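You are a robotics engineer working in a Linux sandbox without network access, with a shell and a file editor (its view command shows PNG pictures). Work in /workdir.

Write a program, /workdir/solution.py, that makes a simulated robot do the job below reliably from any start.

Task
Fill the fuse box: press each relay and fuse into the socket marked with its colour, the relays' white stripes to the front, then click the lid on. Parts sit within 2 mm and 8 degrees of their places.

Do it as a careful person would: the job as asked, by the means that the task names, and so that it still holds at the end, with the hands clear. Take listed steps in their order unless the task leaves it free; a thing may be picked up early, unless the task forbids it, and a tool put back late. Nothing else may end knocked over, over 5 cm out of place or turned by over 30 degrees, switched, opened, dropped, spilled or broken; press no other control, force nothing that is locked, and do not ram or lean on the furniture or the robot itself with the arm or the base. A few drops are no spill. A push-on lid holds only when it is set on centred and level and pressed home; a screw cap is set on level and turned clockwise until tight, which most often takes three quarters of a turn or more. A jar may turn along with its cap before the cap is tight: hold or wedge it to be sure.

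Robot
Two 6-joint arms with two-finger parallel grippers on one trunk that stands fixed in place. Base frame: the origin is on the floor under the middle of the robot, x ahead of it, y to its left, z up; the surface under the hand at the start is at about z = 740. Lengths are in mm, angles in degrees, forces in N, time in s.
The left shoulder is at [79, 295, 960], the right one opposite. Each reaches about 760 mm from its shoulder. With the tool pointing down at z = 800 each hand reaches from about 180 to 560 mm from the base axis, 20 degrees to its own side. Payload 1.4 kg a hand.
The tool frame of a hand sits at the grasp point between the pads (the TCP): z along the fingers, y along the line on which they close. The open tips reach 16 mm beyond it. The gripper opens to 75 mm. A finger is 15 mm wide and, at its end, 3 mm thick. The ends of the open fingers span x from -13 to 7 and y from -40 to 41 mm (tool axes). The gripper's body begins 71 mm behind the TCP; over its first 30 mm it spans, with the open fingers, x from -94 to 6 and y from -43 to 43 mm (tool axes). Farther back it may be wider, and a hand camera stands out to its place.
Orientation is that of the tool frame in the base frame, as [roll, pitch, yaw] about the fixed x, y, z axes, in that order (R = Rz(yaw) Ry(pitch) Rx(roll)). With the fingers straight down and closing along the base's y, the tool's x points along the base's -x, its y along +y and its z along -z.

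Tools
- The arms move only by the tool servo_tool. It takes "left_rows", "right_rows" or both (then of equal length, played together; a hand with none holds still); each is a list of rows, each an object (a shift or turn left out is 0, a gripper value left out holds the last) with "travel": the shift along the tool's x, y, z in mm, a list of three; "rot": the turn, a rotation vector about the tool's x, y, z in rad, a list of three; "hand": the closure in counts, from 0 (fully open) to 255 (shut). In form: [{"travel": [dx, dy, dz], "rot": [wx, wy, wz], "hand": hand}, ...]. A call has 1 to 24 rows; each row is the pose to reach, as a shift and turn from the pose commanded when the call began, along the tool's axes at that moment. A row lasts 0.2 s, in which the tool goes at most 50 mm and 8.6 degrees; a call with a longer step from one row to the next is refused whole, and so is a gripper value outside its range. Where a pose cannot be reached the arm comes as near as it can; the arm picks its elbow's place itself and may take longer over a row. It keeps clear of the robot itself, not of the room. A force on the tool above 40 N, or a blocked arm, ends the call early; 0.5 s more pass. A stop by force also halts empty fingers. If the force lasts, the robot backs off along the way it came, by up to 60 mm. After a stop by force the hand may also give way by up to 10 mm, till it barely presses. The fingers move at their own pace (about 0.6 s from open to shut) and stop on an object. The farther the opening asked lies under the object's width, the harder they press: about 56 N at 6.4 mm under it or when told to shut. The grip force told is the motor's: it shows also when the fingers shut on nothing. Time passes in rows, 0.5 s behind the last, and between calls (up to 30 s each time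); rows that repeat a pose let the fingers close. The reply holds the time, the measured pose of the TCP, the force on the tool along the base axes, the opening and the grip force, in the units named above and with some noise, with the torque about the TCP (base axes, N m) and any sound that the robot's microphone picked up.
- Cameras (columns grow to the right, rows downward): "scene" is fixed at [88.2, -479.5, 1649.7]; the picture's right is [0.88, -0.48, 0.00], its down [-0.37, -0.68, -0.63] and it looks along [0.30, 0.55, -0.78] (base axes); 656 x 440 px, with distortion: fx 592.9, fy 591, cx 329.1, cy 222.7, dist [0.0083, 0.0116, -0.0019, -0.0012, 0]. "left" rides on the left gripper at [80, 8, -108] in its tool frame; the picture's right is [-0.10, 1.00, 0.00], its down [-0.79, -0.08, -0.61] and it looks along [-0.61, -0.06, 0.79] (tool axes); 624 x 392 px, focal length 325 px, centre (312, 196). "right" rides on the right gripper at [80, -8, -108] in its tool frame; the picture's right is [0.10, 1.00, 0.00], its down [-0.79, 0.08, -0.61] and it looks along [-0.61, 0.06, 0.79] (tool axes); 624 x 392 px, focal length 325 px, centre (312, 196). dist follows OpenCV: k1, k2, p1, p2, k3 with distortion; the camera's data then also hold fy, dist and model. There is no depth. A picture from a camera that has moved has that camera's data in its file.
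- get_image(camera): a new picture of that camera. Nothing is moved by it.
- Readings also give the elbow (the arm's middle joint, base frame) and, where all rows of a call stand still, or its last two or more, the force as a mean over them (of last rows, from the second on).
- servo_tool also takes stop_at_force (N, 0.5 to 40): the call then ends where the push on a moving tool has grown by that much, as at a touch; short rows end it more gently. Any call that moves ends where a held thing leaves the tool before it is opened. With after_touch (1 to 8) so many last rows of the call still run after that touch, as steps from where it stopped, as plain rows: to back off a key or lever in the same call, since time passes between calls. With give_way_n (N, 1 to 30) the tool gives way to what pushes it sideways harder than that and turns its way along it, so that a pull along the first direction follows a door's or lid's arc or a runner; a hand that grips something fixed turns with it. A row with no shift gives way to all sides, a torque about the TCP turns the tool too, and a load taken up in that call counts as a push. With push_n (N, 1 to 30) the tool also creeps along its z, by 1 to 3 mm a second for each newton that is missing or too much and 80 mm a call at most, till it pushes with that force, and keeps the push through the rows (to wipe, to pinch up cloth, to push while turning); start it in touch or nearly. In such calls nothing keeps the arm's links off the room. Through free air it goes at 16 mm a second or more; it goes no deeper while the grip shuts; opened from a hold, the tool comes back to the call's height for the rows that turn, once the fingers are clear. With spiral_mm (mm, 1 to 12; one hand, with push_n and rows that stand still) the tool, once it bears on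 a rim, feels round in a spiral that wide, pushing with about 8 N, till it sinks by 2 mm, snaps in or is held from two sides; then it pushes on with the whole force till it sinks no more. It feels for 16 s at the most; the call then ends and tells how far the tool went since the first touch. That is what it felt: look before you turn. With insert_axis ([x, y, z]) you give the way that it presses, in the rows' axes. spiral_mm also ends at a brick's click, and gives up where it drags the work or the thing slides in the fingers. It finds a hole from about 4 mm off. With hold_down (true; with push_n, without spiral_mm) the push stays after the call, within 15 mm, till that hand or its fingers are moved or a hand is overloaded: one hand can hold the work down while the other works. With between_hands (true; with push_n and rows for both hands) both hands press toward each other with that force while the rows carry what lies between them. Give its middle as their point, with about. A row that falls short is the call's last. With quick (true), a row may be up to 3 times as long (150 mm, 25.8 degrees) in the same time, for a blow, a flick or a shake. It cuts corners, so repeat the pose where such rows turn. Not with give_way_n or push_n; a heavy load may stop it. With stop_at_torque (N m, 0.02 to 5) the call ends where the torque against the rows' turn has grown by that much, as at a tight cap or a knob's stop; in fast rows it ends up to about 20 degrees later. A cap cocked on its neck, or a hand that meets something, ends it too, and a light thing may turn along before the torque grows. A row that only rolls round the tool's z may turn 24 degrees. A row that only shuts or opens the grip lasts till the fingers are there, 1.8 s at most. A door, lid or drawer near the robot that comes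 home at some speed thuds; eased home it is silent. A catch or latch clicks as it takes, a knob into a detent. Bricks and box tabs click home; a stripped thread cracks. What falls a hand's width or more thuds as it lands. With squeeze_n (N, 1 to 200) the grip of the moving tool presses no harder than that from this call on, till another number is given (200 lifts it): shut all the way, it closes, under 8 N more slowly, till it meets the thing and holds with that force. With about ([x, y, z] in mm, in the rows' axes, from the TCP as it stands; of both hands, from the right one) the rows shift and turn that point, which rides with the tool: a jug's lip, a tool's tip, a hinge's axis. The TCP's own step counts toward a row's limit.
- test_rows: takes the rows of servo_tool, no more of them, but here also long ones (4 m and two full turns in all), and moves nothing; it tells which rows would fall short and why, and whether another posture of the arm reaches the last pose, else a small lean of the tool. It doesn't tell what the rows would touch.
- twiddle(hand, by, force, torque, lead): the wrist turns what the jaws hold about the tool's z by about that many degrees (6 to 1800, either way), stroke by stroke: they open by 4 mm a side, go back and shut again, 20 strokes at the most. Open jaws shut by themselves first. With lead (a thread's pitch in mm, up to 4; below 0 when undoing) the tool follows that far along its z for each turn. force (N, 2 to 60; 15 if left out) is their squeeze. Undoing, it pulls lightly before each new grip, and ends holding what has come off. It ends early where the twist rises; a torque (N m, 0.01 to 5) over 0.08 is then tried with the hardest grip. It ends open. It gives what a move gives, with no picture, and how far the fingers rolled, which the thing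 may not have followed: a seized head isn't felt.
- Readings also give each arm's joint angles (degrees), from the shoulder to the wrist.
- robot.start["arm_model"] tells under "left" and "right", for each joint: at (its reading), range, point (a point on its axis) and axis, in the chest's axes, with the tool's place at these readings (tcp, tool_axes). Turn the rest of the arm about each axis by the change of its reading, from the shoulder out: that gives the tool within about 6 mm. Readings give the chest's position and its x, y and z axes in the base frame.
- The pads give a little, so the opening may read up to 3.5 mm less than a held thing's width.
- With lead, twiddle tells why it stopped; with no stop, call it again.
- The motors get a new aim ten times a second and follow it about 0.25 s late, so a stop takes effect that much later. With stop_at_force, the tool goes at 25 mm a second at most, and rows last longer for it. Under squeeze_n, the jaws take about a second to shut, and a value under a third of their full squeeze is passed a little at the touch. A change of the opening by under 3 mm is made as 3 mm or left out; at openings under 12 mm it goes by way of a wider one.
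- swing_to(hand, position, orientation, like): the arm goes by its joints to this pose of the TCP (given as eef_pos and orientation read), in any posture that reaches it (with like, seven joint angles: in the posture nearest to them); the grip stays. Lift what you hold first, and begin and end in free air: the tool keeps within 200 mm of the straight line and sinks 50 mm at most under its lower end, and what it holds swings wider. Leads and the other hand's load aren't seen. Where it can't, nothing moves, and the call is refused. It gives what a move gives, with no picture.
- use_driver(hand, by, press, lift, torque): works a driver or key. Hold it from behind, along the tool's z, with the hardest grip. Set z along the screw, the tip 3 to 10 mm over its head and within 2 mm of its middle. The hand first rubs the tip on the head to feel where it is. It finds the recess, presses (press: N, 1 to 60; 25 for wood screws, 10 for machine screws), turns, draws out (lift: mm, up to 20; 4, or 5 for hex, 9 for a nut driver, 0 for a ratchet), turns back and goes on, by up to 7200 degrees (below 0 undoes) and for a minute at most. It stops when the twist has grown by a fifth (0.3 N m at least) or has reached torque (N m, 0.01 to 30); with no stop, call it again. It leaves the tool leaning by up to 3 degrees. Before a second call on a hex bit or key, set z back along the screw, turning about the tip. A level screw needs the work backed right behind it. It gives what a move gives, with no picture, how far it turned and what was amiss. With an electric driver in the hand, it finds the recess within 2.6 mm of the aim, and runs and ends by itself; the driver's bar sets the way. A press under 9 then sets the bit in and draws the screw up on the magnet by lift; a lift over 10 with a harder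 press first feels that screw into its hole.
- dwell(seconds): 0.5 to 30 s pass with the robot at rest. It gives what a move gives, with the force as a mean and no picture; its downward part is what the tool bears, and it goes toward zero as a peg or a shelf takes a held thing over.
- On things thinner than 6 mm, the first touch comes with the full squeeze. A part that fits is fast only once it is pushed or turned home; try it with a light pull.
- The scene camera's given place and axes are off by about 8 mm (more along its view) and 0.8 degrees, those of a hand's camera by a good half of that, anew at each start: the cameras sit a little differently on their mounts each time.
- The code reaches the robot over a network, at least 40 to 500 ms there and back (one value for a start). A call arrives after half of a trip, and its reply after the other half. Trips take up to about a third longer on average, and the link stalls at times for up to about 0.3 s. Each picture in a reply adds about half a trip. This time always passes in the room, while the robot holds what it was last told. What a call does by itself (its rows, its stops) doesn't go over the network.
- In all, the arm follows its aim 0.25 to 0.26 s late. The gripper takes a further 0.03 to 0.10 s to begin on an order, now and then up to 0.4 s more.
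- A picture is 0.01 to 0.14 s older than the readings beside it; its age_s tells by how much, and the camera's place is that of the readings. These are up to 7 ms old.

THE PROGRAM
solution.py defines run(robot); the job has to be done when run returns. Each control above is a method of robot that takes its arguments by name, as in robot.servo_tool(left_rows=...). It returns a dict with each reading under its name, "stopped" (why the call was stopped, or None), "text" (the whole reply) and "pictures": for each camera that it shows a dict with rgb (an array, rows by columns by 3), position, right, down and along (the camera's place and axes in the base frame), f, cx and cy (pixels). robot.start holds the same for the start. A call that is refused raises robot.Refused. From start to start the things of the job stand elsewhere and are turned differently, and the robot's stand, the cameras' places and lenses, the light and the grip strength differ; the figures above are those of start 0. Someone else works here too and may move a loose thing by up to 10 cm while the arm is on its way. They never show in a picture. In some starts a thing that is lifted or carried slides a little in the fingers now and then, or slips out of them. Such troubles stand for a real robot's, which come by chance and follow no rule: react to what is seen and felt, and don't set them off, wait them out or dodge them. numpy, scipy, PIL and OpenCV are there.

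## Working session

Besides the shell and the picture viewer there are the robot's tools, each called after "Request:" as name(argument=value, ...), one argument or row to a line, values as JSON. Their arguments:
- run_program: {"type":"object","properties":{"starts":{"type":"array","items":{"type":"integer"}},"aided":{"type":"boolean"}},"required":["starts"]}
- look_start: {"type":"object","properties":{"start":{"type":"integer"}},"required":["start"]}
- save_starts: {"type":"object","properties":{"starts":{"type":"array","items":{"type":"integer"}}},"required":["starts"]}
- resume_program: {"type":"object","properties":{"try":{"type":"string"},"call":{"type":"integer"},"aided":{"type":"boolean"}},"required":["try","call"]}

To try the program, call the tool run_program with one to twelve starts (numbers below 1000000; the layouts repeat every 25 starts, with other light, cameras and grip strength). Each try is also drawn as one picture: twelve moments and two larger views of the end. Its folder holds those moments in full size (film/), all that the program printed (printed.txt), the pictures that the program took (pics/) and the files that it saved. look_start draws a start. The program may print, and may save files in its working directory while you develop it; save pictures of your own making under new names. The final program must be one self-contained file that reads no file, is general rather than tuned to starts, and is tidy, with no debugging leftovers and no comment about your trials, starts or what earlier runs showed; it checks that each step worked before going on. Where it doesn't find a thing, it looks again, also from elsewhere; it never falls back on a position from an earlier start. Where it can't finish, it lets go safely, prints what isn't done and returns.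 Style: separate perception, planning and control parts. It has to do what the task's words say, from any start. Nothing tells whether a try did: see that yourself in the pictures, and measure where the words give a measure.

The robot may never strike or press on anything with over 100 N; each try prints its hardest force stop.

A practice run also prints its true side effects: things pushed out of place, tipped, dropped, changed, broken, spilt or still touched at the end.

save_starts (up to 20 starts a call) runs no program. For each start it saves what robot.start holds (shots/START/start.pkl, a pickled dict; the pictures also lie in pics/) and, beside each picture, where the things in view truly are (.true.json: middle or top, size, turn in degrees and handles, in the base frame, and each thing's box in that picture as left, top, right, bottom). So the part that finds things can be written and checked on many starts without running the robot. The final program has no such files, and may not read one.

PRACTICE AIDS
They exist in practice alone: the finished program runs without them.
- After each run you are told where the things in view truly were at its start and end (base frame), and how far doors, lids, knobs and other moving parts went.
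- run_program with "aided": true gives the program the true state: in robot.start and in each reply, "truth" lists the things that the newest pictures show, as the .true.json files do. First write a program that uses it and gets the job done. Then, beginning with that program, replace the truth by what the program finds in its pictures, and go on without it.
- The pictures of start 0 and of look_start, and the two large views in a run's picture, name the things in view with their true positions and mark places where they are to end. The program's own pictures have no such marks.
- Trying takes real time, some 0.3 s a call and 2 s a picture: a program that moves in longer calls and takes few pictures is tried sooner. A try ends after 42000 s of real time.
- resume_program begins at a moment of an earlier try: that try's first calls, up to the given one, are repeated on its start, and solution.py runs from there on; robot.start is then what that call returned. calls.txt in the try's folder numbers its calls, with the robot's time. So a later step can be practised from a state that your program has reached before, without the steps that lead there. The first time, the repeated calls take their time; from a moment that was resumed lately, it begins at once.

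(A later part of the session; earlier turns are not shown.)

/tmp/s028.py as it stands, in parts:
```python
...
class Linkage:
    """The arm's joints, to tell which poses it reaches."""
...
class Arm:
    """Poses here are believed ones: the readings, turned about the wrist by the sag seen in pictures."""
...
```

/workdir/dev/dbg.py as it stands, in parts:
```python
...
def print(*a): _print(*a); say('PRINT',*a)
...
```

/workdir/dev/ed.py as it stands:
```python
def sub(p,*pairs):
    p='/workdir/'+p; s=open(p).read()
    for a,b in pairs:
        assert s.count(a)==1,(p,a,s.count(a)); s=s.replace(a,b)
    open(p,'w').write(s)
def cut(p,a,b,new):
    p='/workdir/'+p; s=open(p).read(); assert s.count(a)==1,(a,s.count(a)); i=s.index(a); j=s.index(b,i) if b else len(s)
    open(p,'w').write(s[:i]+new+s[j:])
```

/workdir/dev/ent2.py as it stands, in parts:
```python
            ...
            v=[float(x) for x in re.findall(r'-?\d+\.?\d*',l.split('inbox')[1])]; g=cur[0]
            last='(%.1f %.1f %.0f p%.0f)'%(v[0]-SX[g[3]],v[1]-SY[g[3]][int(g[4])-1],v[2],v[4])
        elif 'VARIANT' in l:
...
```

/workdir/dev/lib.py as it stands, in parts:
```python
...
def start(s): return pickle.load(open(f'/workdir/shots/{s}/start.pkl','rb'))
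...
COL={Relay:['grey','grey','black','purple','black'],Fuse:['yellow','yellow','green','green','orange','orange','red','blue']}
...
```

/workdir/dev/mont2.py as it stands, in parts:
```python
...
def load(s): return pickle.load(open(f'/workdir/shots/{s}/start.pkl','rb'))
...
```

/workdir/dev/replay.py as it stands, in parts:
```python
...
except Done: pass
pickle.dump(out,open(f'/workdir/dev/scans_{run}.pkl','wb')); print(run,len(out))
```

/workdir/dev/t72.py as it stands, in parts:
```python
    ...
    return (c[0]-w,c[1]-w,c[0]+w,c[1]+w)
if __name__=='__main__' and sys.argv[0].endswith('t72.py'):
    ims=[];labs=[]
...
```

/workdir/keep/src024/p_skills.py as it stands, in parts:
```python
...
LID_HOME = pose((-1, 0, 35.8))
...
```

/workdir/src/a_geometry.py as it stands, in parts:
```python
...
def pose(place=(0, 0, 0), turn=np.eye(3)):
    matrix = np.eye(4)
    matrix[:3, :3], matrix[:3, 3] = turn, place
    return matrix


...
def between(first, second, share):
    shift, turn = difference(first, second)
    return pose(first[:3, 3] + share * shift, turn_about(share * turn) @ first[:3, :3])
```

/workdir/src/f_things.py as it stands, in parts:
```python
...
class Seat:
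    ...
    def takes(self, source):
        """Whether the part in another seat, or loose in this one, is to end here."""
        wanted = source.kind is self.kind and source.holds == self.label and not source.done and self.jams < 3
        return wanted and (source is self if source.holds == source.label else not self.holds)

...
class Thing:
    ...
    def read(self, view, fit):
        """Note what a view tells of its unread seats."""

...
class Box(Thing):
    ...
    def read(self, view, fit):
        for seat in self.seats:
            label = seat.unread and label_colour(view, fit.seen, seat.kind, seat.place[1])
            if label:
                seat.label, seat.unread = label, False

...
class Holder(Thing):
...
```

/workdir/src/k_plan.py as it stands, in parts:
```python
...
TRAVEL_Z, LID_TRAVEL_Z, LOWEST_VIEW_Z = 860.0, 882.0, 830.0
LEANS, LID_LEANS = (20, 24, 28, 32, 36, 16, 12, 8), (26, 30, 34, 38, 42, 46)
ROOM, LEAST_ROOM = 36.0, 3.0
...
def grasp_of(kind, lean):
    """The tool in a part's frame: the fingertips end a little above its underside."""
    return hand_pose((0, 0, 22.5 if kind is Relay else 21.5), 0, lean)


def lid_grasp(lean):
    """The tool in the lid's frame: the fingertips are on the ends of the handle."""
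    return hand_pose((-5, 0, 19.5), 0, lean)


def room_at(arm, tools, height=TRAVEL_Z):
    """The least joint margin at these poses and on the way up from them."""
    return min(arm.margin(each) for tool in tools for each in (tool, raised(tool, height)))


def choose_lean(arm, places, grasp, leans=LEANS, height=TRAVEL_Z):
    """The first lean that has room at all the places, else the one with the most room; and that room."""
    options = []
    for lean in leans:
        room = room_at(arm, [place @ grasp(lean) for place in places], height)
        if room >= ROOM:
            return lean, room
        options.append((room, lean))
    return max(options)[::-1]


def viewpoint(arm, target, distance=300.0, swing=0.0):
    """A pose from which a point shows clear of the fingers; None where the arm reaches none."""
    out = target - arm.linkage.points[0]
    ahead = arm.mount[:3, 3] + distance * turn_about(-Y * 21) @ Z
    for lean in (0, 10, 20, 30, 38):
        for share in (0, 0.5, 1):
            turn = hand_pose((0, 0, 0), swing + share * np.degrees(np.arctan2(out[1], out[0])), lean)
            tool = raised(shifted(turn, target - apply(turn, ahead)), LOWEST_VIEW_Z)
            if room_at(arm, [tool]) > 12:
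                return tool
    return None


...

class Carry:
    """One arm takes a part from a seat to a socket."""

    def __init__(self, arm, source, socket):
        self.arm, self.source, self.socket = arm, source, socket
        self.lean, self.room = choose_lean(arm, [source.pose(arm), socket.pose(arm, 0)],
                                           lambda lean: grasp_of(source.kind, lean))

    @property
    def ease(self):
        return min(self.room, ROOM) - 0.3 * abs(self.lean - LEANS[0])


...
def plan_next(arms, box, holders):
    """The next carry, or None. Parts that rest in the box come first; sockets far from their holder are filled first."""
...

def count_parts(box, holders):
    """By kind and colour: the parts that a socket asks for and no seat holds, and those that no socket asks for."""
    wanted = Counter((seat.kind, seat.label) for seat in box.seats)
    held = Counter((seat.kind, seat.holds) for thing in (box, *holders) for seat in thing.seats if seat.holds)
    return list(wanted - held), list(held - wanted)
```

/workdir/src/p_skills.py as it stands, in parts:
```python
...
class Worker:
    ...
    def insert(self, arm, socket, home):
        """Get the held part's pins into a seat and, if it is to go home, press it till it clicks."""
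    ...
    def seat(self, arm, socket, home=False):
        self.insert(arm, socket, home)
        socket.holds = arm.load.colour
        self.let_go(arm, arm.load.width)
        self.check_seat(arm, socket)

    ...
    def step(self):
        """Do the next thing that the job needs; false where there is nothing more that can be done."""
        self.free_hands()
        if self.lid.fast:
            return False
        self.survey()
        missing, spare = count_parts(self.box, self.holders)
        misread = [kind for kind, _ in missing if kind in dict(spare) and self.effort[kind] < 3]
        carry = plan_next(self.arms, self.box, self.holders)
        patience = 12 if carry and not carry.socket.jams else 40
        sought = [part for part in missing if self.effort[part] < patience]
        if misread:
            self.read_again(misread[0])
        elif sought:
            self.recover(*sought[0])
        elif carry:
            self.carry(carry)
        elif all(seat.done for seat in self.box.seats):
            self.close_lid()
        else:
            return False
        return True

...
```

```bash
cd /workdir; cat src/m_arm.py src/l_regrasp.py
```

```text
# ======================================================================================
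# Control: one arm with its gripper and camera
# ======================================================================================

FULL_GAP = 75.0
TRUNK_FRONT = 180.0


class Setback(Exception):
    """A step didn't work."""


class Slip(Setback):
    """A hand has lost its load near a place."""

    def __init__(self, load, place):
        super().__init__(f"the {load.name} slipped out of the fingers")
        self.place = place


def rows_between(first, second, pace, turn_pace):
    shift, turn = difference(first, second)
    return max(np.linalg.norm(shift) / pace, np.linalg.norm(turn) / turn_pace, 1e-6)


class Linkage:
    """The arm's joints, to tell which poses it reaches."""
    JOINTS, ELBOW = [0, 1, 3, 4, 5, 6], 2

    def __init__(self, start, side):
        model, chest = start["arm_model"][side], np.array(start["chest position"])
        self.rest, self.limits = np.array(model["at"])[self.JOINTS], np.array(model["range"])[self.JOINTS]
        self.points, self.axes = np.array(model["point"])[self.JOINTS] + chest, unit(np.array(model["axis"])[self.JOINTS])
        self.tool = pose(model["tcp"] + chest, Rotation.from_matrix(np.array(model["tool_axes"]).T).as_matrix())

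    def forward(self, angles):
        """The tool's pose and how it changes with each joint."""
        chain, points, axes = np.eye(4), [], []
        turns = turn_about(self.axes * (angles - self.rest)[:, None])
        for point, axis, turn in zip(self.points, self.axes, turns):
            points.append(apply(chain, point))
            axes.append(chain[:3, :3] @ axis)
            chain = chain @ pose(point - turn @ point, turn)
        tool = chain @ self.tool
        return tool, np.c_[np.radians(np.cross(axes, tool[:3, 3] - points)), axes].T

    def angles(self, goal):
        """Joint angles that reach a pose, or None."""
        angles, scale = self.rest.copy(), np.array([1, 1, 1, 3, 3, 3])
        for _ in range(30):
            tool, jacobian = self.forward(angles)
            error, jacobian = np.concatenate(difference(tool, goal)) * scale, jacobian * scale[:, None]
            if np.linalg.norm(error) < 0.05:
                return angles
            change = np.linalg.solve(jacobian.T @ jacobian + 0.01 * np.eye(6), jacobian.T @ error)
            angles += change * min(1, 25 / np.abs(change).max())
        return None

    def margin(self, goal):
        """Degrees left to the nearest joint limit at a pose; below 0 where it isn't reached.

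        It counts less near full stretch, where the elbow's angle buys little reach, and near or far across the trunk.
        """
        angles = self.angles(goal)
        if angles is None:
            return -90.0
        bend = angles[self.ELBOW] - self.limits[self.ELBOW, 0]
        ahead = min((x - TRUNK_FRONT for x, y, _ in apply(goal, HAND_CORNERS) if abs(y) < 440), default=90)
        across = -goal[1, 3] * np.sign(self.points[0, 1])
        return min(*(angles - self.limits[:, 0]), *(self.limits[:, 1] - angles),
                   bend ** 2 / 42, 3 * ahead, (230 - across) / 2)

    def sweep(self, first, second):
        """Poses on the joints' own way from one pose to another, none lower than these."""
        start, end = self.angles(first), self.angles(second)
        if start is None or end is None:
            return []
        poses = [self.forward(start + share * (end - start))[0] for share in np.linspace(0, 1, 7)[1:-1]]
        return [raised(tool, min(first[2, 3], second[2, 3])) for tool in poses]


class Arm:
    """Poses here are believed ones: the readings, turned about the wrist by the sag seen in pictures."""

    def __init__(self, robot, side):
        self.robot, self.side = robot, side
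        self.linkage = Linkage(robot.start, side)
        self.sag, self.load, self.clicked = 2.0 * Y, None, False
        self.take(robot.start)
        self.trim()
        picture = robot.start["pictures"][side]
        self.balance = colour_balance(picture)
        view = View(picture, self.balance)
        self.told_mount, self.mount_fits = inverse(self.read) @ view.told, []
        self.calibrate(view)

    def calibrate(self, view):
        """Find the camera's place on the hand; the best of the first few pictures counts."""
        self.mount_fits.append(fit_fingers(view, self.told_mount, self.gap))
        self.mount = inverse(best_of(self.mount_fits).seen)

    def take(self, reply):
        self.reply = reply
        self.clicked |= any(word in str(reply.get("heard")) for word in ("snap", "click"))
        turn = Rotation.from_euler("xyz", reply[self.side + "_orientation"], degrees=True).as_matrix()
        self.read = pose(reply[self.side + "_eef_pos"], turn)
        self.gap, self.force = reply[self.side + "_finger_gap"], np.array(reply[self.side + "_ft_force"])

    def heading(self, tool):
        """The turn about the vertical from the base's x to the arm's plane."""
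        out = apply(tool, WRIST) - self.linkage.points[0]
        return turn_about(Z * np.degrees(np.arctan2(out[1], out[0])))

    def sagged(self, tool, sign):
        wrist, turn = apply(tool, WRIST), turn_about(sign * self.heading(tool) @ self.sag)
        return pose(wrist - turn @ wrist, turn) @ tool

    @property
    def tool(self):
        return self.sagged(self.read, 1)

    @property
    def goal(self):
        return self.sagged(self.aim, 1)

    @property
    def camera(self):
        return self.tool @ self.mount

    def margin(self, goal):
        return self.linkage.margin(self.sagged(goal, -1))

    def level_by(self, seen):
        """Learn the sag from the seen pose of a thing that is known to be level."""
        for _ in range(2):
            up = (self.camera @ seen)[:3, 2]
            self.sag += self.heading(self.read).T @ np.degrees(np.cross(up, Z))

    def look(self):
        """A view from the hand, with the hand and its load masked."""
        view = View(self.robot.get_image(camera=self.side)["pictures"][self.side], self.balance)
        if len(self.mount_fits) < 4 and self.gap > FULL_GAP - 2:
            self.calibrate(view)
        cover_hand(view, self.mount, self.gap)
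        if self.load:
            self.load.track(self, view)
        return view

    def trim(self):
        """Take the command's present lead over the readings as the one to keep."""
        self.aim = self.read

    def play(self, goals, gap=None, **options):
        """Go through poses, a row each, or more where one would be too long; true if nothing stopped the arm."""
        corners, poses = [self.aim] + [self.sagged(goal, -1) for goal in goals], []
        for last, corner in zip(corners, corners[1:]):
            count = int(rows_between(last, corner, 48, 8.2)) + 1
            poses += [between(last, corner, (row + 1) / count) for row in range(count)]
        for first in range(0, len(poses), 24):
            batch, before = poses[first:first + 24], self.tool
            steps = [inverse(self.aim) @ row for row in batch]
            rows = [{"travel": step[:3, 3].tolist(), "rot": np.radians(turn_vector(step)).tolist()} for step in steps]
            if gap is not None:
                for row in rows:
                    row["hand"] = int(round(np.clip(254 * (1 - gap / FULL_GAP), 0, 255))) if gap else 255
            self.take(self.robot.servo_tool(**{self.side + "_rows": rows}, **options))
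            self.aim = pose(batch[-1][:3, 3], turn_about(turn_vector(batch[-1])))
            stopped = self.reply["stopped"] or "out of reach" in self.reply["text"]
            if stopped:
                self.trim()
            if self.load and (self.gap < self.load.width - 4 or "left the tool" in str(stopped)):
                lost, self.load = self.load, None
                raise Slip(lost, between(before, self.tool, 0.6)[:3, 3])
            if stopped:
                return False
        return True

    def move(self, *goals, pace=35.0, gap=None, settle=1, **options):
        """Go in straight lines through the goals, at most pace mm a row, and ease into the last."""
        corners = [self.goal, *goals]
        lengths = [rows_between(last, corner, pace, 6.5) for last, corner in zip(corners, corners[1:])]
        marks = np.r_[0, np.cumsum(lengths)]
        count = int(np.ceil(marks[-1])) + 2
        speeds = np.minimum(np.minimum(0.5 * np.arange(1, count + 1), 0.25 * 2.0 ** np.arange(count)[::-1]), 1)
        poses = []
        for way in np.cumsum(speeds) / speeds.sum() * marks[-1]:
            leg = min(np.searchsorted(marks, way), len(lengths)) - 1
            poses.append(between(corners[leg], corners[leg + 1], (way - marks[leg]) / lengths[leg]))
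        return self.play(poses + poses[-1:] * settle, gap, **options)

    def grip(self, gap, **options):
        return self.play([self.goal] * 2, gap, **options)


# ======================================================================================
# Planning: how a fallen part gets into a socket
# ======================================================================================

def filled(corners):
    """Points all through the hull of some corners."""
    corners = np.array(corners, float)
    return np.unique(np.linspace(corners[:, None], corners[None], 5).reshape(-1, 3), axis=0)


FINGER_POINTS = filled([*FINGER_OUTLINE, FINGER_PAD[3]])
HAND_POINTS = np.r_[filled(HAND_CORNERS[:8]), filled(np.r_[HAND_CORNERS[8:], WRIST + CORNER_SIGNS * 35])]


class Obstacles:
    """The things on the bench, as blocks."""

    def __init__(self, things):
        self.blocks = [(inverse(thing.latest @ piece.pose), piece.half)
                       for thing in things for piece in thing.pieces() if isinstance(piece, Block)]

    def distance(self, points):
        """How far each point is from the nearest block; below 0 inside one."""
        beyond = np.array([np.abs(apply(back, points)) - half for back, half in self.blocks])
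        return (np.linalg.norm(np.maximum(beyond, 0), axis=-1) + np.minimum(beyond.max(-1), 0)).min(0)

    def missed_by(self, tool, gap, floor):
        """Whether the hand keeps off the blocks and the floor, with more to spare the farther from its fingertips."""
        hand = np.vstack([HAND_POINTS] + [on_finger(FINGER_POINTS, sign, gap) for sign in (-1, 1)])
        points, needed = apply(tool, hand), 0.07 * np.linalg.norm(hand - TIPS[:3, 3], axis=1) - 3
        low = points[:, 2] < BENCH_Z + 95
        return np.all(points[:, 2] - floor > needed) and np.all(self.distance(points[low]) > needed[low])

    def free_spot(self, y):
        """A clear point of the bench's front, near a given y."""
        grid = np.array([(x, y + side, BENCH_Z) for x in range(330, 451, 20) for side in range(-160, 161, 20)])
        merit = np.minimum(self.distance(grid), 90) - 0.25 * np.linalg.norm(grid - (380, y, BENCH_Z), axis=1)
        return grid[merit.argmax()]


def stray_grips(kind):
    """The tool's poses in a part's frame that hold it by two opposite sides, each with the width held."""
    reach = inverse(TIPS) @ pose(Z * min(kind.width / 2 - 4, 6))
    return [(hand_pose(Z * kind.height / 2, yaw, lean) @ reach, kind.length if yaw % 180 else kind.width)
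            for yaw in (0, 90, 180, 270) for lean in np.arange(0, 360, 7.5)]


class Regrasp:
    """The best way of a stray part into a free socket, by way of other rests on the bench where need be.

    A hold is an arm with the number of a grip. A way's worth is its least room, less a cost for each move.
    first_move is the arm, the grip, its width and the socket or pose to go to; None where there is no way.
    """
    MOVE_COST = 12.0

    def __init__(self, arms, seats, obstacles, stray):
        self.arms, self.obstacles, self.kind, self.grips = arms, obstacles, stray.kind, stray_grips(stray.kind)
        self.rooms, self.ends = {}, {}
        here = self.holds(stray.latest @ stray.local, stray.latest[2, 3])
        for seat in seats:
            if seat.kind is self.kind and seat.free:
                self.offer(self.holds(seat.thing.latest @ seat.local(-2)), ROOM if seat.label else LEAST_ROOM, seat)
        if here and self.best(here)[0] < ROOM - self.MOVE_COST:
            rests = [(self.holds(place), place) for place in self.rests()]
            for holds, place in rests * 4:
                self.offer(holds, self.best(holds)[0] - self.MOVE_COST, place)
        self.worth, hold = self.best(here)
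        self.first_move = hold and (hold[0], *self.grips[hold[1]], self.ends[hold][1])

    def rests(self):
        """The poses in which the part stays on a free spot; a fuse doesn't stand on its pins."""
        turns = [UPRIGHT, *ON_SIDE] if self.kind is Relay else ON_SIDE[::2]
        spots = [self.obstacles.free_spot(y) for y in (-150, 0, 150)]
        return [level_pose(spot, yaw) @ resting(self.kind, turn) for spot in spots for yaw in range(0, 360, 30) for turn in turns]

    def room(self, arm, tool):
        key = arm.side, *np.round(np.r_[tool[:3, 3] / 25, tool[:3, :2].ravel() * 20] + 0.01)
        if key not in self.rooms:
            self.rooms[key] = room_at(arm, [tool])
        return self.rooms[key]

    def holds(self, place, floor=BENCH_Z):
        """The room of each hold in which the part can be taken or left at a pose."""
        holds = {}
        for number, (grip, width) in enumerate(self.grips):
            tool = place @ grip
            if tool[2, 2] < -0.69 and abs(tool[2, 1]) < 0.1:
                rooms = {(arm, number): self.room(arm, tool) for arm in self.arms}
                if max(rooms.values()) > LEAST_ROOM and self.obstacles.missed_by(tool, width + 12, floor):
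                    holds.update({hold: room for hold, room in rooms.items() if room > LEAST_ROOM})
        return holds

    def offer(self, holds, worth, end):
        """Note an end for each hold that knows no better one."""
        for hold, room in holds.items():
            if min(room, worth) > self.ends.get(hold, [-np.inf])[0]:
                self.ends[hold] = min(room, worth), end

    def best(self, holds):
        options = [(min(room, self.ends[hold][0]), hold) for hold, room in holds.items() if hold in self.ends]
        return max(options, key=lambda option: option[0], default=(-np.inf, None))


def bench_targets(near):
    """Points to look at that cover the bench, the nearest to a given one first."""
    grid = [np.array([x, y, BENCH_Z]) for x in (290, 420, 550, 680) for y in (-420, -130, 130, 420)]
    return [np.r_[near[:2], BENCH_Z]] + sorted(grid, key=lambda point: np.linalg.norm(point - near))


def plan_drag(arms, obstacles, stray):
    """An arm, its pose in the stray's frame with the fingertips on top of the part, and a shift into the open; or None."""
    start = stray.latest[:3, 3]
    shifts = [turn_about(Z * angle) @ X * 70 for angle in range(0, 360, 15)]
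    shift = max(shifts, key=lambda shift: min(*obstacles.distance(start + np.outer((0.5, 1), shift)), 45)
                - 0.25 * np.linalg.norm(start + shift - obstacles.free_spot(start[1] / 2)))
    top = start + Z * apply(stray.local, extent(stray.kind))[:, 2].max()
    options = []
    for arm, yaw, lean in product(arms, range(-75, 76, 15), (8, 16, 24, 32, 40)):
        tool = hand_pose(top, yaw, lean) @ inverse(TIPS)
        ends = [tool, shifted(tool, shift)]
        if all(obstacles.missed_by(end, 0, start[2]) for end in ends):
            options.append((min(room_at(arm, ends), ROOM) - 0.1 * lean, arm, inverse(stray.latest) @ tool))
    room, arm, tool = max(options, key=lambda option: option[0], default=(0, None, None))
    return (arm, tool, shift) if room > 0 else None
```

```bash
cd /workdir; cat dev/ed.py; cat dev/dbg.py; sed -n 1,40p src/a_geometry.py; ls dev | tr '\n' ' '; cat dev/lib.py
```

```text
def sub(p,*pairs):
    p='/workdir/'+p; s=open(p).read()
    for a,b in pairs:
        assert s.count(a)==1,(p,a,s.count(a)); s=s.replace(a,b)
    open(p,'w').write(s)
def cut(p,a,b,new):
    p='/workdir/'+p; s=open(p).read(); assert s.count(a)==1,(a,s.count(a)); i=s.index(a); j=s.index(b,i) if b else len(s)
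    open(p,'w').write(s[:i]+new+s[j:])


# ---- dev instrumentation
import pickle, time, traceback
np.set_printoptions(suppress=True,precision=2,linewidth=200)
LOG=[]; RB=[None]
class Rec:
    def __init__(s,robot): s.r=robot; s.start=robot.start; s.Refused=robot.Refused; s.last=robot.start; s.truth=robot.start.get('truth'); s.n=0
    def __getattr__(s,name):
        def call(**kw):
            r=getattr(s.r,name)(**kw); s.n+=1
            q=r
            if name=='get_image':
                q=dict(r); q['pictures']={c:{**p,'rgb':cv2.imencode('.png',p['rgb'])[1]} for c,p in r['pictures'].items()}
            LOG.append(dict(name=name,kw=kw,r=q,last=s.last,n=s.n))
            if name=='get_image': s.truth=r.get('truth')
            elif name!='test_rows':
                s.last=r
                x=[l for l in r['text'].split('\n') if not l.startswith(('left_','right_','chest','time_s','left joints','right joints','stops so'))]
                if x: say('REPLY',x)
            return r
        return call
def P6(T): return np.r_[T[:3,3],turn_vector(T)]
TRACE=open('trace.txt','w')
_print=print
def say(*a): _print(f'[{RB[0].n} {RB[0].last["time_s"]:.0f}s]',*a,flush=True,file=TRACE)
def print(*a): _print(*a); say('PRINT',*a)
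def hook(owner,name,after=None,before=None):
    isdict=isinstance(owner,dict); old=owner[name] if isdict else getattr(owner,name)
    def new(*a,**k):
        if before: before(*a,**k)
        r=old(*a,**k)
        if after: after(r,*a,**k)
        return r
    if isdict: owner[name]=new
    else: setattr(owner,name,new)
def mark(**k):
    if LOG: LOG[-1].setdefault('marks',[]).append(k)
def _sight(f,t,arm,view,**k):
    say('  see',t.name,arm.side,*((P6(t.latest),'sup %.2f'%f.support,f.count,'sag',arm.sag[:2]) if f else ('NONE',)))
    mark(what='sight',name=t.name,seen=f and f.seen,mount=arm.mount,camera=arm.camera,gap=arm.gap,seats=[(s.holds,s.rise) for s in t.seats])
hook(Thing,'sight',_sight)
def _track(f,l,arm,view):
    say('  held',P6(inverse(l.first)@l.grip),'sup %.2f'%f.support,f.count)
    mark(what='track',first=l.first,grip=l.grip,mount=arm.mount,colour=l.pieces[0].colour,width=l.width)
hook(Load,'track',_track)
hook(Arm,'calibrate',lambda r,a,v: say('  mount',a.side,P6(inverse(a.told_mount)@inverse(a.mount_fits[-1].seen))[:3],'%.2f'%a.mount_fits[-1].support))
hook(Worker,'find',lambda r,w,t,*a,**k: say('FOUND',t.name,[s.label or s.holds for s in t.seats]))
hook(Worker,'carry',before=lambda w,c: say('CARRY',c.arm.side,c.source.holds,'from',c.source.thing.name,c.source.place,'to',c.socket,'lean',c.lean,'room %.0f'%c.room))
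hook(Worker,'held_in',lambda r,w,a,t: say('  inbox',None if r is None else P6(r),'F',a.force,'lead',(a.aim-a.read)[:3,3]))
hook(Worker,'take',lambda r,w,a,t,lo,g,*x,**k: say('  took',None if r is None else P6(g@r),'gap',a.gap))
hook(Worker,'press',lambda r,w,a,h: say('  pressed',r,[(e['n'],e['r'][a.side+'_ft_force'][2]) for e in LOG[-8:] if e['name']=='servo_tool']))
hook(Worker,'check_seat',lambda r,w,a,s: say('  seat',s,'(%s)'%s.label,s.holds,'rise %.1f'%s.rise,s.fast))
hook(Worker,'try_entry',lambda r,w,a,s,e,o,l: say('ENTRY',s.kind.name,a.side,'swept' if e is SWEPT else 'aimed',o,l,None if r is None else P6(r)))
hook(Worker,'feel_pins',lambda r,w,a,s: say('FELT',P6(inverse(a.load.first)@a.load.grip)))
hook(Worker,'read_again',before=lambda w,k: say('READ AGAIN',k.name))
def _true(name): return [(t['centre'],t['yaw'],t['tilt']) for t in RB[0].truth or [] if t['name']==name and (t['tilt']>20 or not 763<t['centre'][2]<790)]
hook(Worker,'search',lambda r,w,k,c: say('STRAY',c,k.name,w.stray and not w.stray.lost and (P6(w.stray.latest),'pins',-(w.stray.latest@w.stray.local)[:3,2]),_true(c+' '+k.name)))
hook(Scan,'note_seat',lambda r,sc,k,c: r and say('IN SEAT',[(str(s),round(s.rise,1)) for t in sc.things for s in t.seats if s.holds==c and not s.done]))
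hook(Scan,'identify',lambda r,sc,k,c,sp: say('  identify',sp,r and P6(r.latest)))
def _desc(t):
    f=np.cross(t[:3,1],Z); return 'yaw %.0f lean %.0f'%(np.degrees(np.arctan2(f[1],f[0])),np.degrees(np.arcsin(t[:3,2]@unit(f))))
def _regrasp(r,R,arms,seats,O,st):
    m=R.first_move
    say('REGRASP',m and (m[0].side,m[2],_desc(st.latest@st.local@m[1]),'->',str(m[3]) if isinstance(m[3],Seat) else (m[3][:3,3],-m[3][:3,2],_desc(m[3]@m[1])),R.worth))
hook(Regrasp,'__init__',_regrasp)
hook(Worker,'drag',before=lambda w,st,a,t,sh: say('DRAG',a.side,_desc(st.latest@t),sh))
_run=run
def run(robot):
    RB[0]=Rec(robot); t0=time.process_time()
    try: _run(RB[0])
    except Exception: say('CRASH',traceback.format_exc()); _print('CRASH')
    finally:
        say('END cpu %.0f'%(time.process_time()-t0),'pictures',sum(e['name']=='get_image' for e in LOG))
        pickle.dump(LOG,open('log.pkl','wb'))
"""Fill a fuse box with relays and fuses, then click its lid on."""
import copy
from collections import Counter, namedtuple
from itertools import product

import cv2
import numpy as np
from scipy.ndimage import maximum_filter
from scipy.spatial.transform import Rotation

# ======================================================================================
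# Geometry. Lengths are in mm, angles in degrees; a pose is a 4x4 matrix.
# A thing's own frame has x to its rear, y to its left and z up.
# ======================================================================================

X, Y, Z = np.eye(3)
POINTING_DOWN = np.diag([-1.0, 1.0, -1.0])


def pose(place=(0, 0, 0), turn=np.eye(3)):
    matrix = np.eye(4)
    matrix[:3, :3], matrix[:3, 3] = turn, place
    return matrix


def turn_about(vector):
    return Rotation.from_rotvec(vector, degrees=True).as_matrix()


def turn_vector(matrix):
    return Rotation.from_matrix(matrix[:3, :3]).as_rotvec(degrees=True)


def inverse(matrix):
    back = matrix[:3, :3].T
    return pose(-back @ matrix[:3, 3], back)


def apply(matrix, points):
    return np.asarray(points, float) @ matrix[:3, :3].T + matrix[:3, 3]
bundle.py cases.pkl dbg.py dig.py e1.py e2.py e3.py ed.py ent.py ent2.py fits0.pkl fits1.pkl head.py kin.py layouts.pkl lib.py lying.pkl map.pkl mk.sh mm.py mont.py mont2.py replay.py scans_028_start1.pkl scans_028_start2.pkl scans_028_start4.pkl scans_028_start7.pkl show.py strays.pkl strays21.pkl strays27.pkl t1.py t10.py t11.py t12.py t13.py t14.py t15.py t16.py t17.py t18.py t19.py t2.py t20.py t21.py t22.py t23.py t24.py t25.py t26.py t27.py t28.py t29.py t3.py t30.py t31.py t32.py t33.py t34.py t35.py t36.py t37.py t38.py t39.py t4.py t40.py t41.py t42.py t43.py t44.py t45.py t46.py t47.py t48.py t49.py t5.py t50.py t51.py t52.py t53.py t54.py t55.py t56.py t57.py t58.py t59.py t6.py t60.py t61.py t62.py t63.py t7.py t70.py t71.py t72.py t73.py t74.py t75.py t76.py t77.py t8.py t80.py t81.py t82.py t83.py t84.py t85.py t86.py t87.py t88.py t9.py t90.py var.py x0.py x1.py x1h.py x2.py x3.py x4.py x5.py z_cfg.py z_data.py z_drop.py z_drop2.py z_ent.py z_flip.py z_push.py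 z_slip.py z_stray.py z_swept.py import glob, pickle, json, sys, time, os
for _f in sorted(glob.glob('/workdir/src/[a-y]_*.py')): exec(compile(open(_f).read(),_f,'exec'))
np.set_printoptions(suppress=True,precision=2,linewidth=200)
def start(s): return pickle.load(open(f'/workdir/shots/{s}/start.pkl','rb'))
def truth(s):
    d={}
    for c in ['scene','left','right']:
        for t in json.load(open(f'/workdir/shots/{s}/pics/000_{c}.true.json'))['things']: d[(t['name'],tuple(t['centre']))]=t
    return list(d.values())
def overlay(view,fits,sc=2,crop=None,gamma=1):
    im=(255*(np.clip(view.rgb,0,255)/255)**gamma).astype(np.uint8)[:,:,::-1].copy()
    im=cv2.resize(im,None,fx=sc,fy=sc,interpolation=cv2.INTER_CUBIC)
    cov=cv2.resize(view.covered,None,fx=sc,fy=sc,interpolation=cv2.INTER_NEAREST)
    cs,_=cv2.findContours(cov,cv2.RETR_LIST,cv2.CHAIN_APPROX_NONE); cv2.drawContours(im,cs,-1,(255,128,0),1)
    for f in fits:
        if f is None or not f.count: continue
        px=view.pixels(apply(f.seen,f.edges.points))
        for p,ok in zip(px,f.found):
            cv2.circle(im,tuple(np.round(((p+.5)*sc-.5)*16).astype(int).tolist()),int(16*max(.7,sc/4)),(0,255,0) if ok else (0,0,255),-1,cv2.LINE_AA,4)
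    if crop: im=im[crop[1]*sc:crop[3]*sc,crop[0]*sc:crop[2]*sc]
    return im
def montage(ims,cols,name='a',labels=None):
    h=max(i.shape[0] for i in ims); w=max(i.shape[1] for i in ims)
    ims=[np.pad(i,((0,h-i.shape[0]),(0,w-i.shape[1]),(0,0))) for i in ims]
    for i,l in zip(ims,labels or []): cv2.putText(i,str(l),(4,16),0,.55,(0,255,255),2)
    while len(ims)%cols: ims.append(np.zeros_like(ims[0]))
    cv2.imwrite(f'/workdir/view/{name}.png',np.vstack([np.hstack(ims[i:i+cols]) for i in range(0,len(ims),cols)]))
def readpose(r,side): return pose(r[side+'_eef_pos'],Rotation.from_euler('xyz',r[side+'_orientation'],degrees=True).as_matrix())
COL={Relay:['grey','grey','black','purple','black'],Fuse:['yellow','yellow','green','green','orange','orange','red','blue']}
def mounts(S):
    M={};B={}
    for side in ('left','right'):
        B[side]=colour_balance(S['pictures'][side])
        v=View(S['pictures'][side],B[side]); nom=inverse(readpose(S,side))@v.told
        M[side]=inverse(fit_fingers(v,nom,75).seen)
    return M,B
def load_log(run):
    L=pickle.load(open((glob.glob(f"/workdir/runs/{run}/log.pkl") or glob.glob(f"/workdir/runs/{run}*/log.pkl"))[0],'rb'))
    for e in L:
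        if e['name']=='get_image':
            for p in e['r']['pictures'].values():
                if p['rgb'].ndim<3: p['rgb']=cv2.imdecode(p['rgb'],1)
    return L
class FakeRobot:
    def __init__(s,S): s.start=S
def P6(T): return np.r_[T[:3,3],turn_vector(T)]
```

```bash
cd /workdir/dev; cp ../src/k_plan.py /tmp/k_old.py; cat > /tmp/e.py <<'EOF'
import sys; sys.path.insert(0,'/workdir/dev')
from ed import *
sub('src/a_geometry.py',("from itertools import product\n","from functools import cache\nfrom itertools import pairwise, permutations, product\n"))
sub('src/k_plan.py',("LEANS, LID_LEANS = (20, 24, 28, 32, 36, 16, 12, 8), (26, 30, 34, 38, 42, 46)","LEANS, STEEP_LEANS, LID_LEANS = (20, 24, 28, 32, 36, 16, 12, 8), (0, -8), (26, 30, 34, 38, 42, 46)"))
cut('src/k_plan.py','def choose_lean(','def viewpoint(','''def choose_lean(room_with, leans):
    """The first lean that leaves enough room, else the one that leaves the most; and that room."""
    options = []
    for lean in leans:
        options.append((room_with(lean), lean))
        if options[-1][0] >= ROOM:
            break
    return max(options)[::-1]


''')
cut('src/k_plan.py','class Carry:','def count_parts(','''class Carry(namedtuple("Carry", "arm source socket lean room")):
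    """One arm takes a part from one seat to another."""

    @property
    def ease(self):
        return min(self.room, ROOM) - 0.3 * abs(self.lean - LEANS[0])


class Router:
    """The ways of the parts to their sockets. Where no arm reaches both ends well, a part rests in free seats between."""
    COST_OF_RESTS, COST_OF_SLOT = (0, 3, 15), 9

    def __init__(self, arms, box, holders):
        self.arms, self.box, self.holders = arms, box, holders
        self.room, self.carry = cache(self.room), cache(self.carry)

    def room(self, arm, seat, lean):
        return room_at(arm, [seat.pose(arm) @ grasp_of(seat.kind, lean)])

    def carry(self, source, socket):
        """The easier carry of the two arms'. A steep grasp is for what is hardly reached otherwise."""
        for leans in (LEANS, STEEP_LEANS + LEANS):
            carries = [Carry(arm, source, socket, *choose_lean(
                lambda lean: min(self.room(arm, seat, lean) for seat in (source, socket)), leans)) for arm in self.arms]
            if max(carry.room for carry in carries) > 10:
                break
        return max(carries, key=lambda carry: carry.ease)

    def worth(self, route):
        slots = sum(carry.socket.thing is not self.box for carry in route)
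        return min(carry.ease for carry in route) - self.COST_OF_RESTS[len(route) - 1] - self.COST_OF_SLOT * slots

    def first_carry(self, source, socket):
        """The first carry of the best way from a seat to a socket; None where there is no way."""
        direct = self.carry(source, socket)
        if direct.room >= ROOM - (14 if source.thing is self.box else 6):
            return direct
        stops = [seat for thing in (self.box, *self.holders) for seat in thing.seats
                 if seat.kind is socket.kind and seat.free and seat is not socket]
        routes = ([self.carry(*ends) for ends in pairwise((source, *rests, socket))]
                  for count in range(len(self.COST_OF_RESTS)) for rests in permutations(stops, count))
        ways = [route for route in routes if min(carry.room for carry in route) > LEAST_ROOM]
        return max(ways, key=self.worth)[0] if ways else None

    def next_carry(self):
        """The next carry, or None. Parts that rest in the box come first; sockets far from their holder are filled first."""
        sides = {holder.kind: holder.latest[1, 3] for holder in self.holders}
        sockets = sorted(self.box.seats, key=lambda seat: -abs(seat.pose(self.arms[0])[1, 3] - sides[seat.kind]))
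        for thing, socket in product((self.box, *self.holders), sockets):
            carries = filter(None, (self.first_carry(source, socket) for source in thing.seats if socket.takes(source)))
            if carry := max(carries, key=lambda carry: carry.ease, default=None):
                return carry
        return None


def plan_lid(arms, box, lid):
    """The arm that has the most room to bring the lid onto the box, and its grasp."""
    def lean_of(arm):
        places = lid.pose(arm), box.pose(arm) @ LID_HOME
        return choose_lean(lambda lean: room_at(arm, [place @ lid_grasp(lean) for place in places], LID_TRAVEL_Z), LID_LEANS)

    lean, _, arm = max(((*lean_of(arm), arm) for arm in arms), key=lambda option: option[1])
    return arm, lid_grasp(lean)


''')
sub('src/p_skills.py',("plan_next(self.arms, self.box, self.holders)","Router(self.arms, self.box, self.holders).next_carry()"))
EOF
python /tmp/e.py; grep -n "plan_next\|choose_lean\|best_carry" ../src/*.py; python - <<'EOF'
import pickle
L=pickle.load(open('/workdir/dev/layouts.pkl','rb')); print(type(L)); 
k=list(L)[0] if isinstance(L,dict) else 0
print(L[k])
EOF
grep -l "plan_next" t*.py
```

```text
../src/k_plan.py:31:def choose_lean(room_with, leans):
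../src/k_plan.py:84:            carries = [Carry(arm, source, socket, *choose_lean(
../src/k_plan.py:121:        return choose_lean(lambda lean: room_at(arm, [place @ lid_grasp(lean) for place in places], LID_TRAVEL_Z), LID_LEANS)
<class 'dict'>
{'relay holder': array([[ 9.13545458e-01, -4.06736643e-01,  0.00000000e+00,
         4.46492818e+02],
       [ 4.06736643e-01,  9.13545458e-01,  0.00000000e+00,
         4.33795363e+02],
       [ 0.00000000e+00,  0.00000000e+00,  1.00000000e+00,
         7.60000000e+02],
       [ 0.00000000e+00,  0.00000000e+00,  0.00000000e+00,
         1.00000000e+00]]), 'relay holder holds': ['grey', 'grey', 'black', 'purple', 'black'], 'fuse holder': array([[ 9.99847695e-01, -1.74524064e-02,  0.00000000e+00,
         5.09208633e+02],
       [ 1.74524064e-02,  9.99847695e-01,  0.00000000e+00,
        -1.82495611e+02],
       [ 0.00000000e+00,  0.00000000e+00,  1.00000000e+00,
         7.60000000e+02],
       [ 0.00000000e+00,  0.00000000e+00,  0.00000000e+00,
         1.00000000e+00]]), 'fuse holder holds': ['yellow', 'yellow', 'green', 'green', 'orange', 'orange', 'red', 'blue'], 'lid': array([[ 9.98629535e-01,  5.23359562e-02,  0.00000000e+00,
         6.20000000e+02],
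       [-5.23359562e-02,  9.98629535e-01,  0.00000000e+00,
         4.28000000e+02],
       [ 0.00000000e+00,  0.00000000e+00,  1.00000000e+00,
         7.85000000e+02],
       [ 0.00000000e+00,  0.00000000e+00,  0.00000000e+00,
         1.00000000e+00]]), 'box': array([[  1.        ,   0.        ,   0.        , 520.5       ],
       [  0.        ,   1.        ,   0.        , 137.59461913],
       [  0.        ,   0.        ,   1.        , 776.        ],
       [  0.        ,   0.        ,   0.        ,   1.        ]])}
t42.py
```

```bash
cd /workdir/dev; cat > t91.py <<'EOF'
from lib import *
LAY=pickle.load(open('layouts.pkl','rb'))
G=dict(globals()); exec(open('/tmp/k_old.py').read(),G)
class A:
    def __init__(s,S,side): s.side=side; s.linkage=Linkage(S,side); s.sag=2.0*Y
    heading=Arm.heading; sagged=Arm.sagged; margin=Arm.margin
def world(s):
    S=start(s); L=LAY[s]; arms=[A(S,'left'),A(S,'right')]
    box=Box(); box.latest=L['box']
    for seat,c in zip(box.seats,['grey','black','purple','black','grey','orange','yellow','blue','green','red','yellow','orange','green']): seat.label=c
    hs=[Holder(Relay),Holder(Fuse)]
    for h in hs:
        h.latest=L[h.name]
        for seat,c in zip(h.seats,L[h.name+' holds']): seat.holds=c or None
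    return arms,box,hs
def flow(s,plan):
    arms,box,hs=world(s); out=[]
    while c:=plan(arms,box,hs):
        col=c.source.holds; c.source.holds=None; c.socket.holds=col; c.socket.fast=col==c.socket.label
        out.append((c.arm.side[0],c.lean,round(c.room),c.socket.thing is box))
        if len(out)>60: break
    return out,sum(x.done for x in box.seats)
if __name__=='__main__':
  for s in range(int(sys.argv[1]),25,2):
    t=time.time(); o,do=flow(s,G['plan_next']); t1=time.time(); n,dn=flow(s,lambda *a: Router(*a).next_carry()); t2=time.time()
    # worst case: last part
    worst=[]
    arms,box,hs=world(s)
    for h in hs:
        R=Router(arms,box,hs)
        for src in h.seats:
            for k in [x for x in box.seats if x.kind is h.kind]:
                if k.label!=COL[h.kind][h.seats.index(src)]: continue
                for x in h.seats: x.holds=None
                for x in box.seats: x.holds=x.label
                k.holds=None; src.holds=k.label; cur=src; rooms=[]
                while cur is not k and len(rooms)<6:
                    c=R.first_carry(cur,k)
                    if not c: rooms.append(-99); break
                    cur.holds=None; cur=c.socket; cur.holds=k.label; rooms.append(round(c.room))
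                worst.append((min(rooms),h.kind.name,len(rooms)))
    print(s,'old',len(o),do,min(x[2] for x in o),'new',len(n),dn,min(x[2] for x in n),'slots',sum(not x[3] for x in n),'same' if o==n else '', '%.1f %.1f'%(t1-t,t2-t1),'worst',sorted(worst)[:3],flush=True)
EOF
(python t91.py 0 > /tmp/o0 2>&1 & python t91.py 1 > /tmp/o1 2>&1; wait); sort -n /tmp/o0 /tmp/o1
```

```text
0 old 18 13 32 new 18 13 32 slots 0 same 15.3 7.6 worst [(20, 'fuse', 1), (20, 'fuse', 2), (20, 'fuse', 2)]
1 old 16 13 37 new 16 13 37 slots 0 same 10.7 4.0 worst [(-99, 'fuse', 1), (-99, 'fuse', 1), (19, 'relay', 2)]
2 old 15 13 33 new 15 13 33 slots 0 same 9.3 4.9 worst [(25, 'relay', 1), (27, 'relay', 1), (29, 'fuse', 1)]
3 old 18 13 25 new 18 13 25 slots 0 same 16.3 6.2 worst [(23, 'fuse', 1), (26, 'fuse', 1), (26, 'fuse', 1)]
4 old 16 13 17 new 16 13 17 slots 0 same 14.1 6.8 worst [(23, 'fuse', 1), (24, 'relay', 1), (27, 'fuse', 1)]
5 old 18 13 13 new 18 13 27 slots 1  15.6 7.1 worst [(9, 'relay', 1), (9, 'relay', 1), (12, 'fuse', 1)]
6 old 18 13 21 new 18 13 32 slots 1  11.6 5.8 worst [(27, 'fuse', 1), (28, 'relay', 2), (28, 'relay', 2)]
7 old 16 13 37 new 16 13 37 slots 0 same 13.8 5.3 worst [(-99, 'fuse', 1), (-99, 'fuse', 1), (-99, 'fuse', 1)]
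8 old 15 13 30 new 15 13 30 slots 0 same 8.6 4.3 worst [(-99, 'relay', 1), (-99, 'relay', 1), (-99, 'relay', 1)]
9 old 15 13 26 new 15 13 26 slots 0 same 10.0 4.3 worst [(-99, 'fuse', 1), (-99, 'fuse', 1), (26, 'relay', 1)]
10 old 18 13 10 new 19 13 24 slots 1  13.3 6.3 worst [(-99, 'relay', 1), (-99, 'relay', 1), (25, 'fuse', 1)]
11 old 16 13 32 new 16 13 32 slots 0 same 12.6 4.5 worst [(-99, 'fuse', 1), (-99, 'fuse', 1), (-99, 'fuse', 1)]
12 old 16 13 35 new 16 13 35 slots 0 same 11.3 4.5 worst [(-99, 'fuse', 1), (-99, 'fuse', 1), (-99, 'relay', 1)]
13 old 16 13 34 new 16 13 34 slots 0 same 12.7 4.6 worst [(-99, 'fuse', 1), (-99, 'fuse', 1), (-99, 'relay', 1)]
14 old 14 13 37 new 14 13 37 slots 0 same 6.5 3.6 worst [(29, 'relay', 1), (37, 'fuse', 1), (39, 'relay', 1)]
15 old 16 13 37 new 16 13 37 slots 0 same 12.9 4.6 worst [(-99, 'fuse', 1), (-99, 'fuse', 1), (-99, 'relay', 1)]
16 old 17 13 37 new 17 13 37 slots 0 same 14.1 5.1 worst [(-99, 'fuse', 1), (-99, 'fuse', 1), (-99, 'relay', 1)]
17 old 17 13 37 new 17 13 37 slots 0 same 13.5 4.8 worst [(-99, 'fuse', 1), (-99, 'fuse', 1), (-99, 'relay', 1)]
18 old 16 13 36 new 16 13 36 slots 0 same 12.2 4.3 worst [(-99, 'fuse', 1), (-99, 'fuse', 1), (9, 'relay', 2)]
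19 old 17 13 37 new 17 13 37 slots 0 same 10.5 5.5 worst [(27, 'fuse', 1), (36, 'fuse', 1), (36, 'fuse', 1)]
20 old 16 13 37 new 16 13 37 slots 0 same 11.3 4.4 worst [(-99, 'relay', 1), (-99, 'relay', 1), (9, 'fuse', 1)]
21 old 15 13 32 new 15 13 32 slots 0 same 7.9 4.1 worst [(29, 'fuse', 1), (32, 'relay', 1), (36, 'fuse', 1)]
22 old 15 13 36 new 15 13 36 slots 0 same 10.1 4.3 worst [(22, 'fuse', 1), (22, 'fuse', 1), (36, 'relay', 1)]
23 old 15 13 22 new 15 13 22 slots 0 same 8.7 4.8 worst [(29, 'fuse', 1), (30, 'relay', 1), (30, 'relay', 2)]
24 old 16 13 36 new 16 13 36 slots 0 same 12.7 4.2 worst [(-99, 'fuse', 1), (-99, 'fuse', 1), (-99, 'relay', 1)]
```

```bash
cd /workdir; grep -n -B7 -A1 "has moved" runs/029_start12/trace.txt | cut -c1-210 | head -90
```

```text
128-[160 314s]   see relay holder left [414.6  290.2  757.93  -0.     0.    23.15] sup 1.00 220 sag [-1.09 -1.53]
129-[160 314s] FOUND relay holder [None, None, None, None, None]
130-[164 323s]   identify [412.39 223.38 756.94] [428.19 258.39 756.58   0.     0.    14.14]
131-[164 323s] STRAY grey relay (array([428.19, 258.39, 756.58,   0.  ,   0.  ,  14.14]), 'pins', array([-0., -0., -1.])) []
132-[164 323s] REGRASP ('left', 28.0, 'yaw 14 lean 22', '->', 'relay place 1 of the fuse box', 36.0)
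133-[166 344s]   see grey relay left [426.63 260.07 756.06   0.    -0.    14.56] sup 0.80 90 sag [-1.19 -1.23]
134-[168 346s]   see grey relay left [414.07 272.6  765.09   0.    -0.    16.04] sup 0.43 57 sag [-1.33 -1.01]
135:[168 346s] PRINT Setback: the grey relay has moved.
136-[168 346s] REGRASP ('left', 28.0, 'yaw 16 lean 22', '->', 'relay place 1 of the fuse box', 36.0)
137-[170 357s]   see grey relay left [380.93 268.43 779.51  -0.    -0.    21.96] sup 0.46 62 sag [-2.61  1.56]
138:[170 357s] PRINT Setback: the grey relay has moved.
139-[170 357s] REGRASP ('left', 28.0, 'yaw 22 lean 23', '->', 'relay place 1 of the fuse box', 36.0)
140-[172 368s]   see grey relay left [369.64 275.39 774.12  -0.    -0.    24.14] sup 0.47 54 sag [-3.09  2.36]
141-[174 370s]   see grey relay left [385.43 264.62 765.15   0.     0.    20.86] sup 0.46 49 sag [-3.57  2.19]
142:[174 370s] PRINT Setback: the grey relay has moved.
143-[174 370s] REGRASP ('left', 28.0, 'yaw 21 lean 22', '->', 'relay place 1 of the fuse box', 36.0)
144-[176 380s]   see grey relay left [369.91 269.43 766.33  -0.    -0.    22.35] sup 0.44 54 sag [-4.77  2.97]
145-[178 383s]   see grey relay left [371.75 285.43 759.53   0.     0.    19.16] sup 0.44 49 sag [-4.74  2.4 ]
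146:[178 383s] PRINT Setback: the grey relay has moved.
147-[178 383s] REGRASP ('left', 28.0, 'yaw 19 lean 22', '->', 'relay place 1 of the fuse box', 36.0)
```

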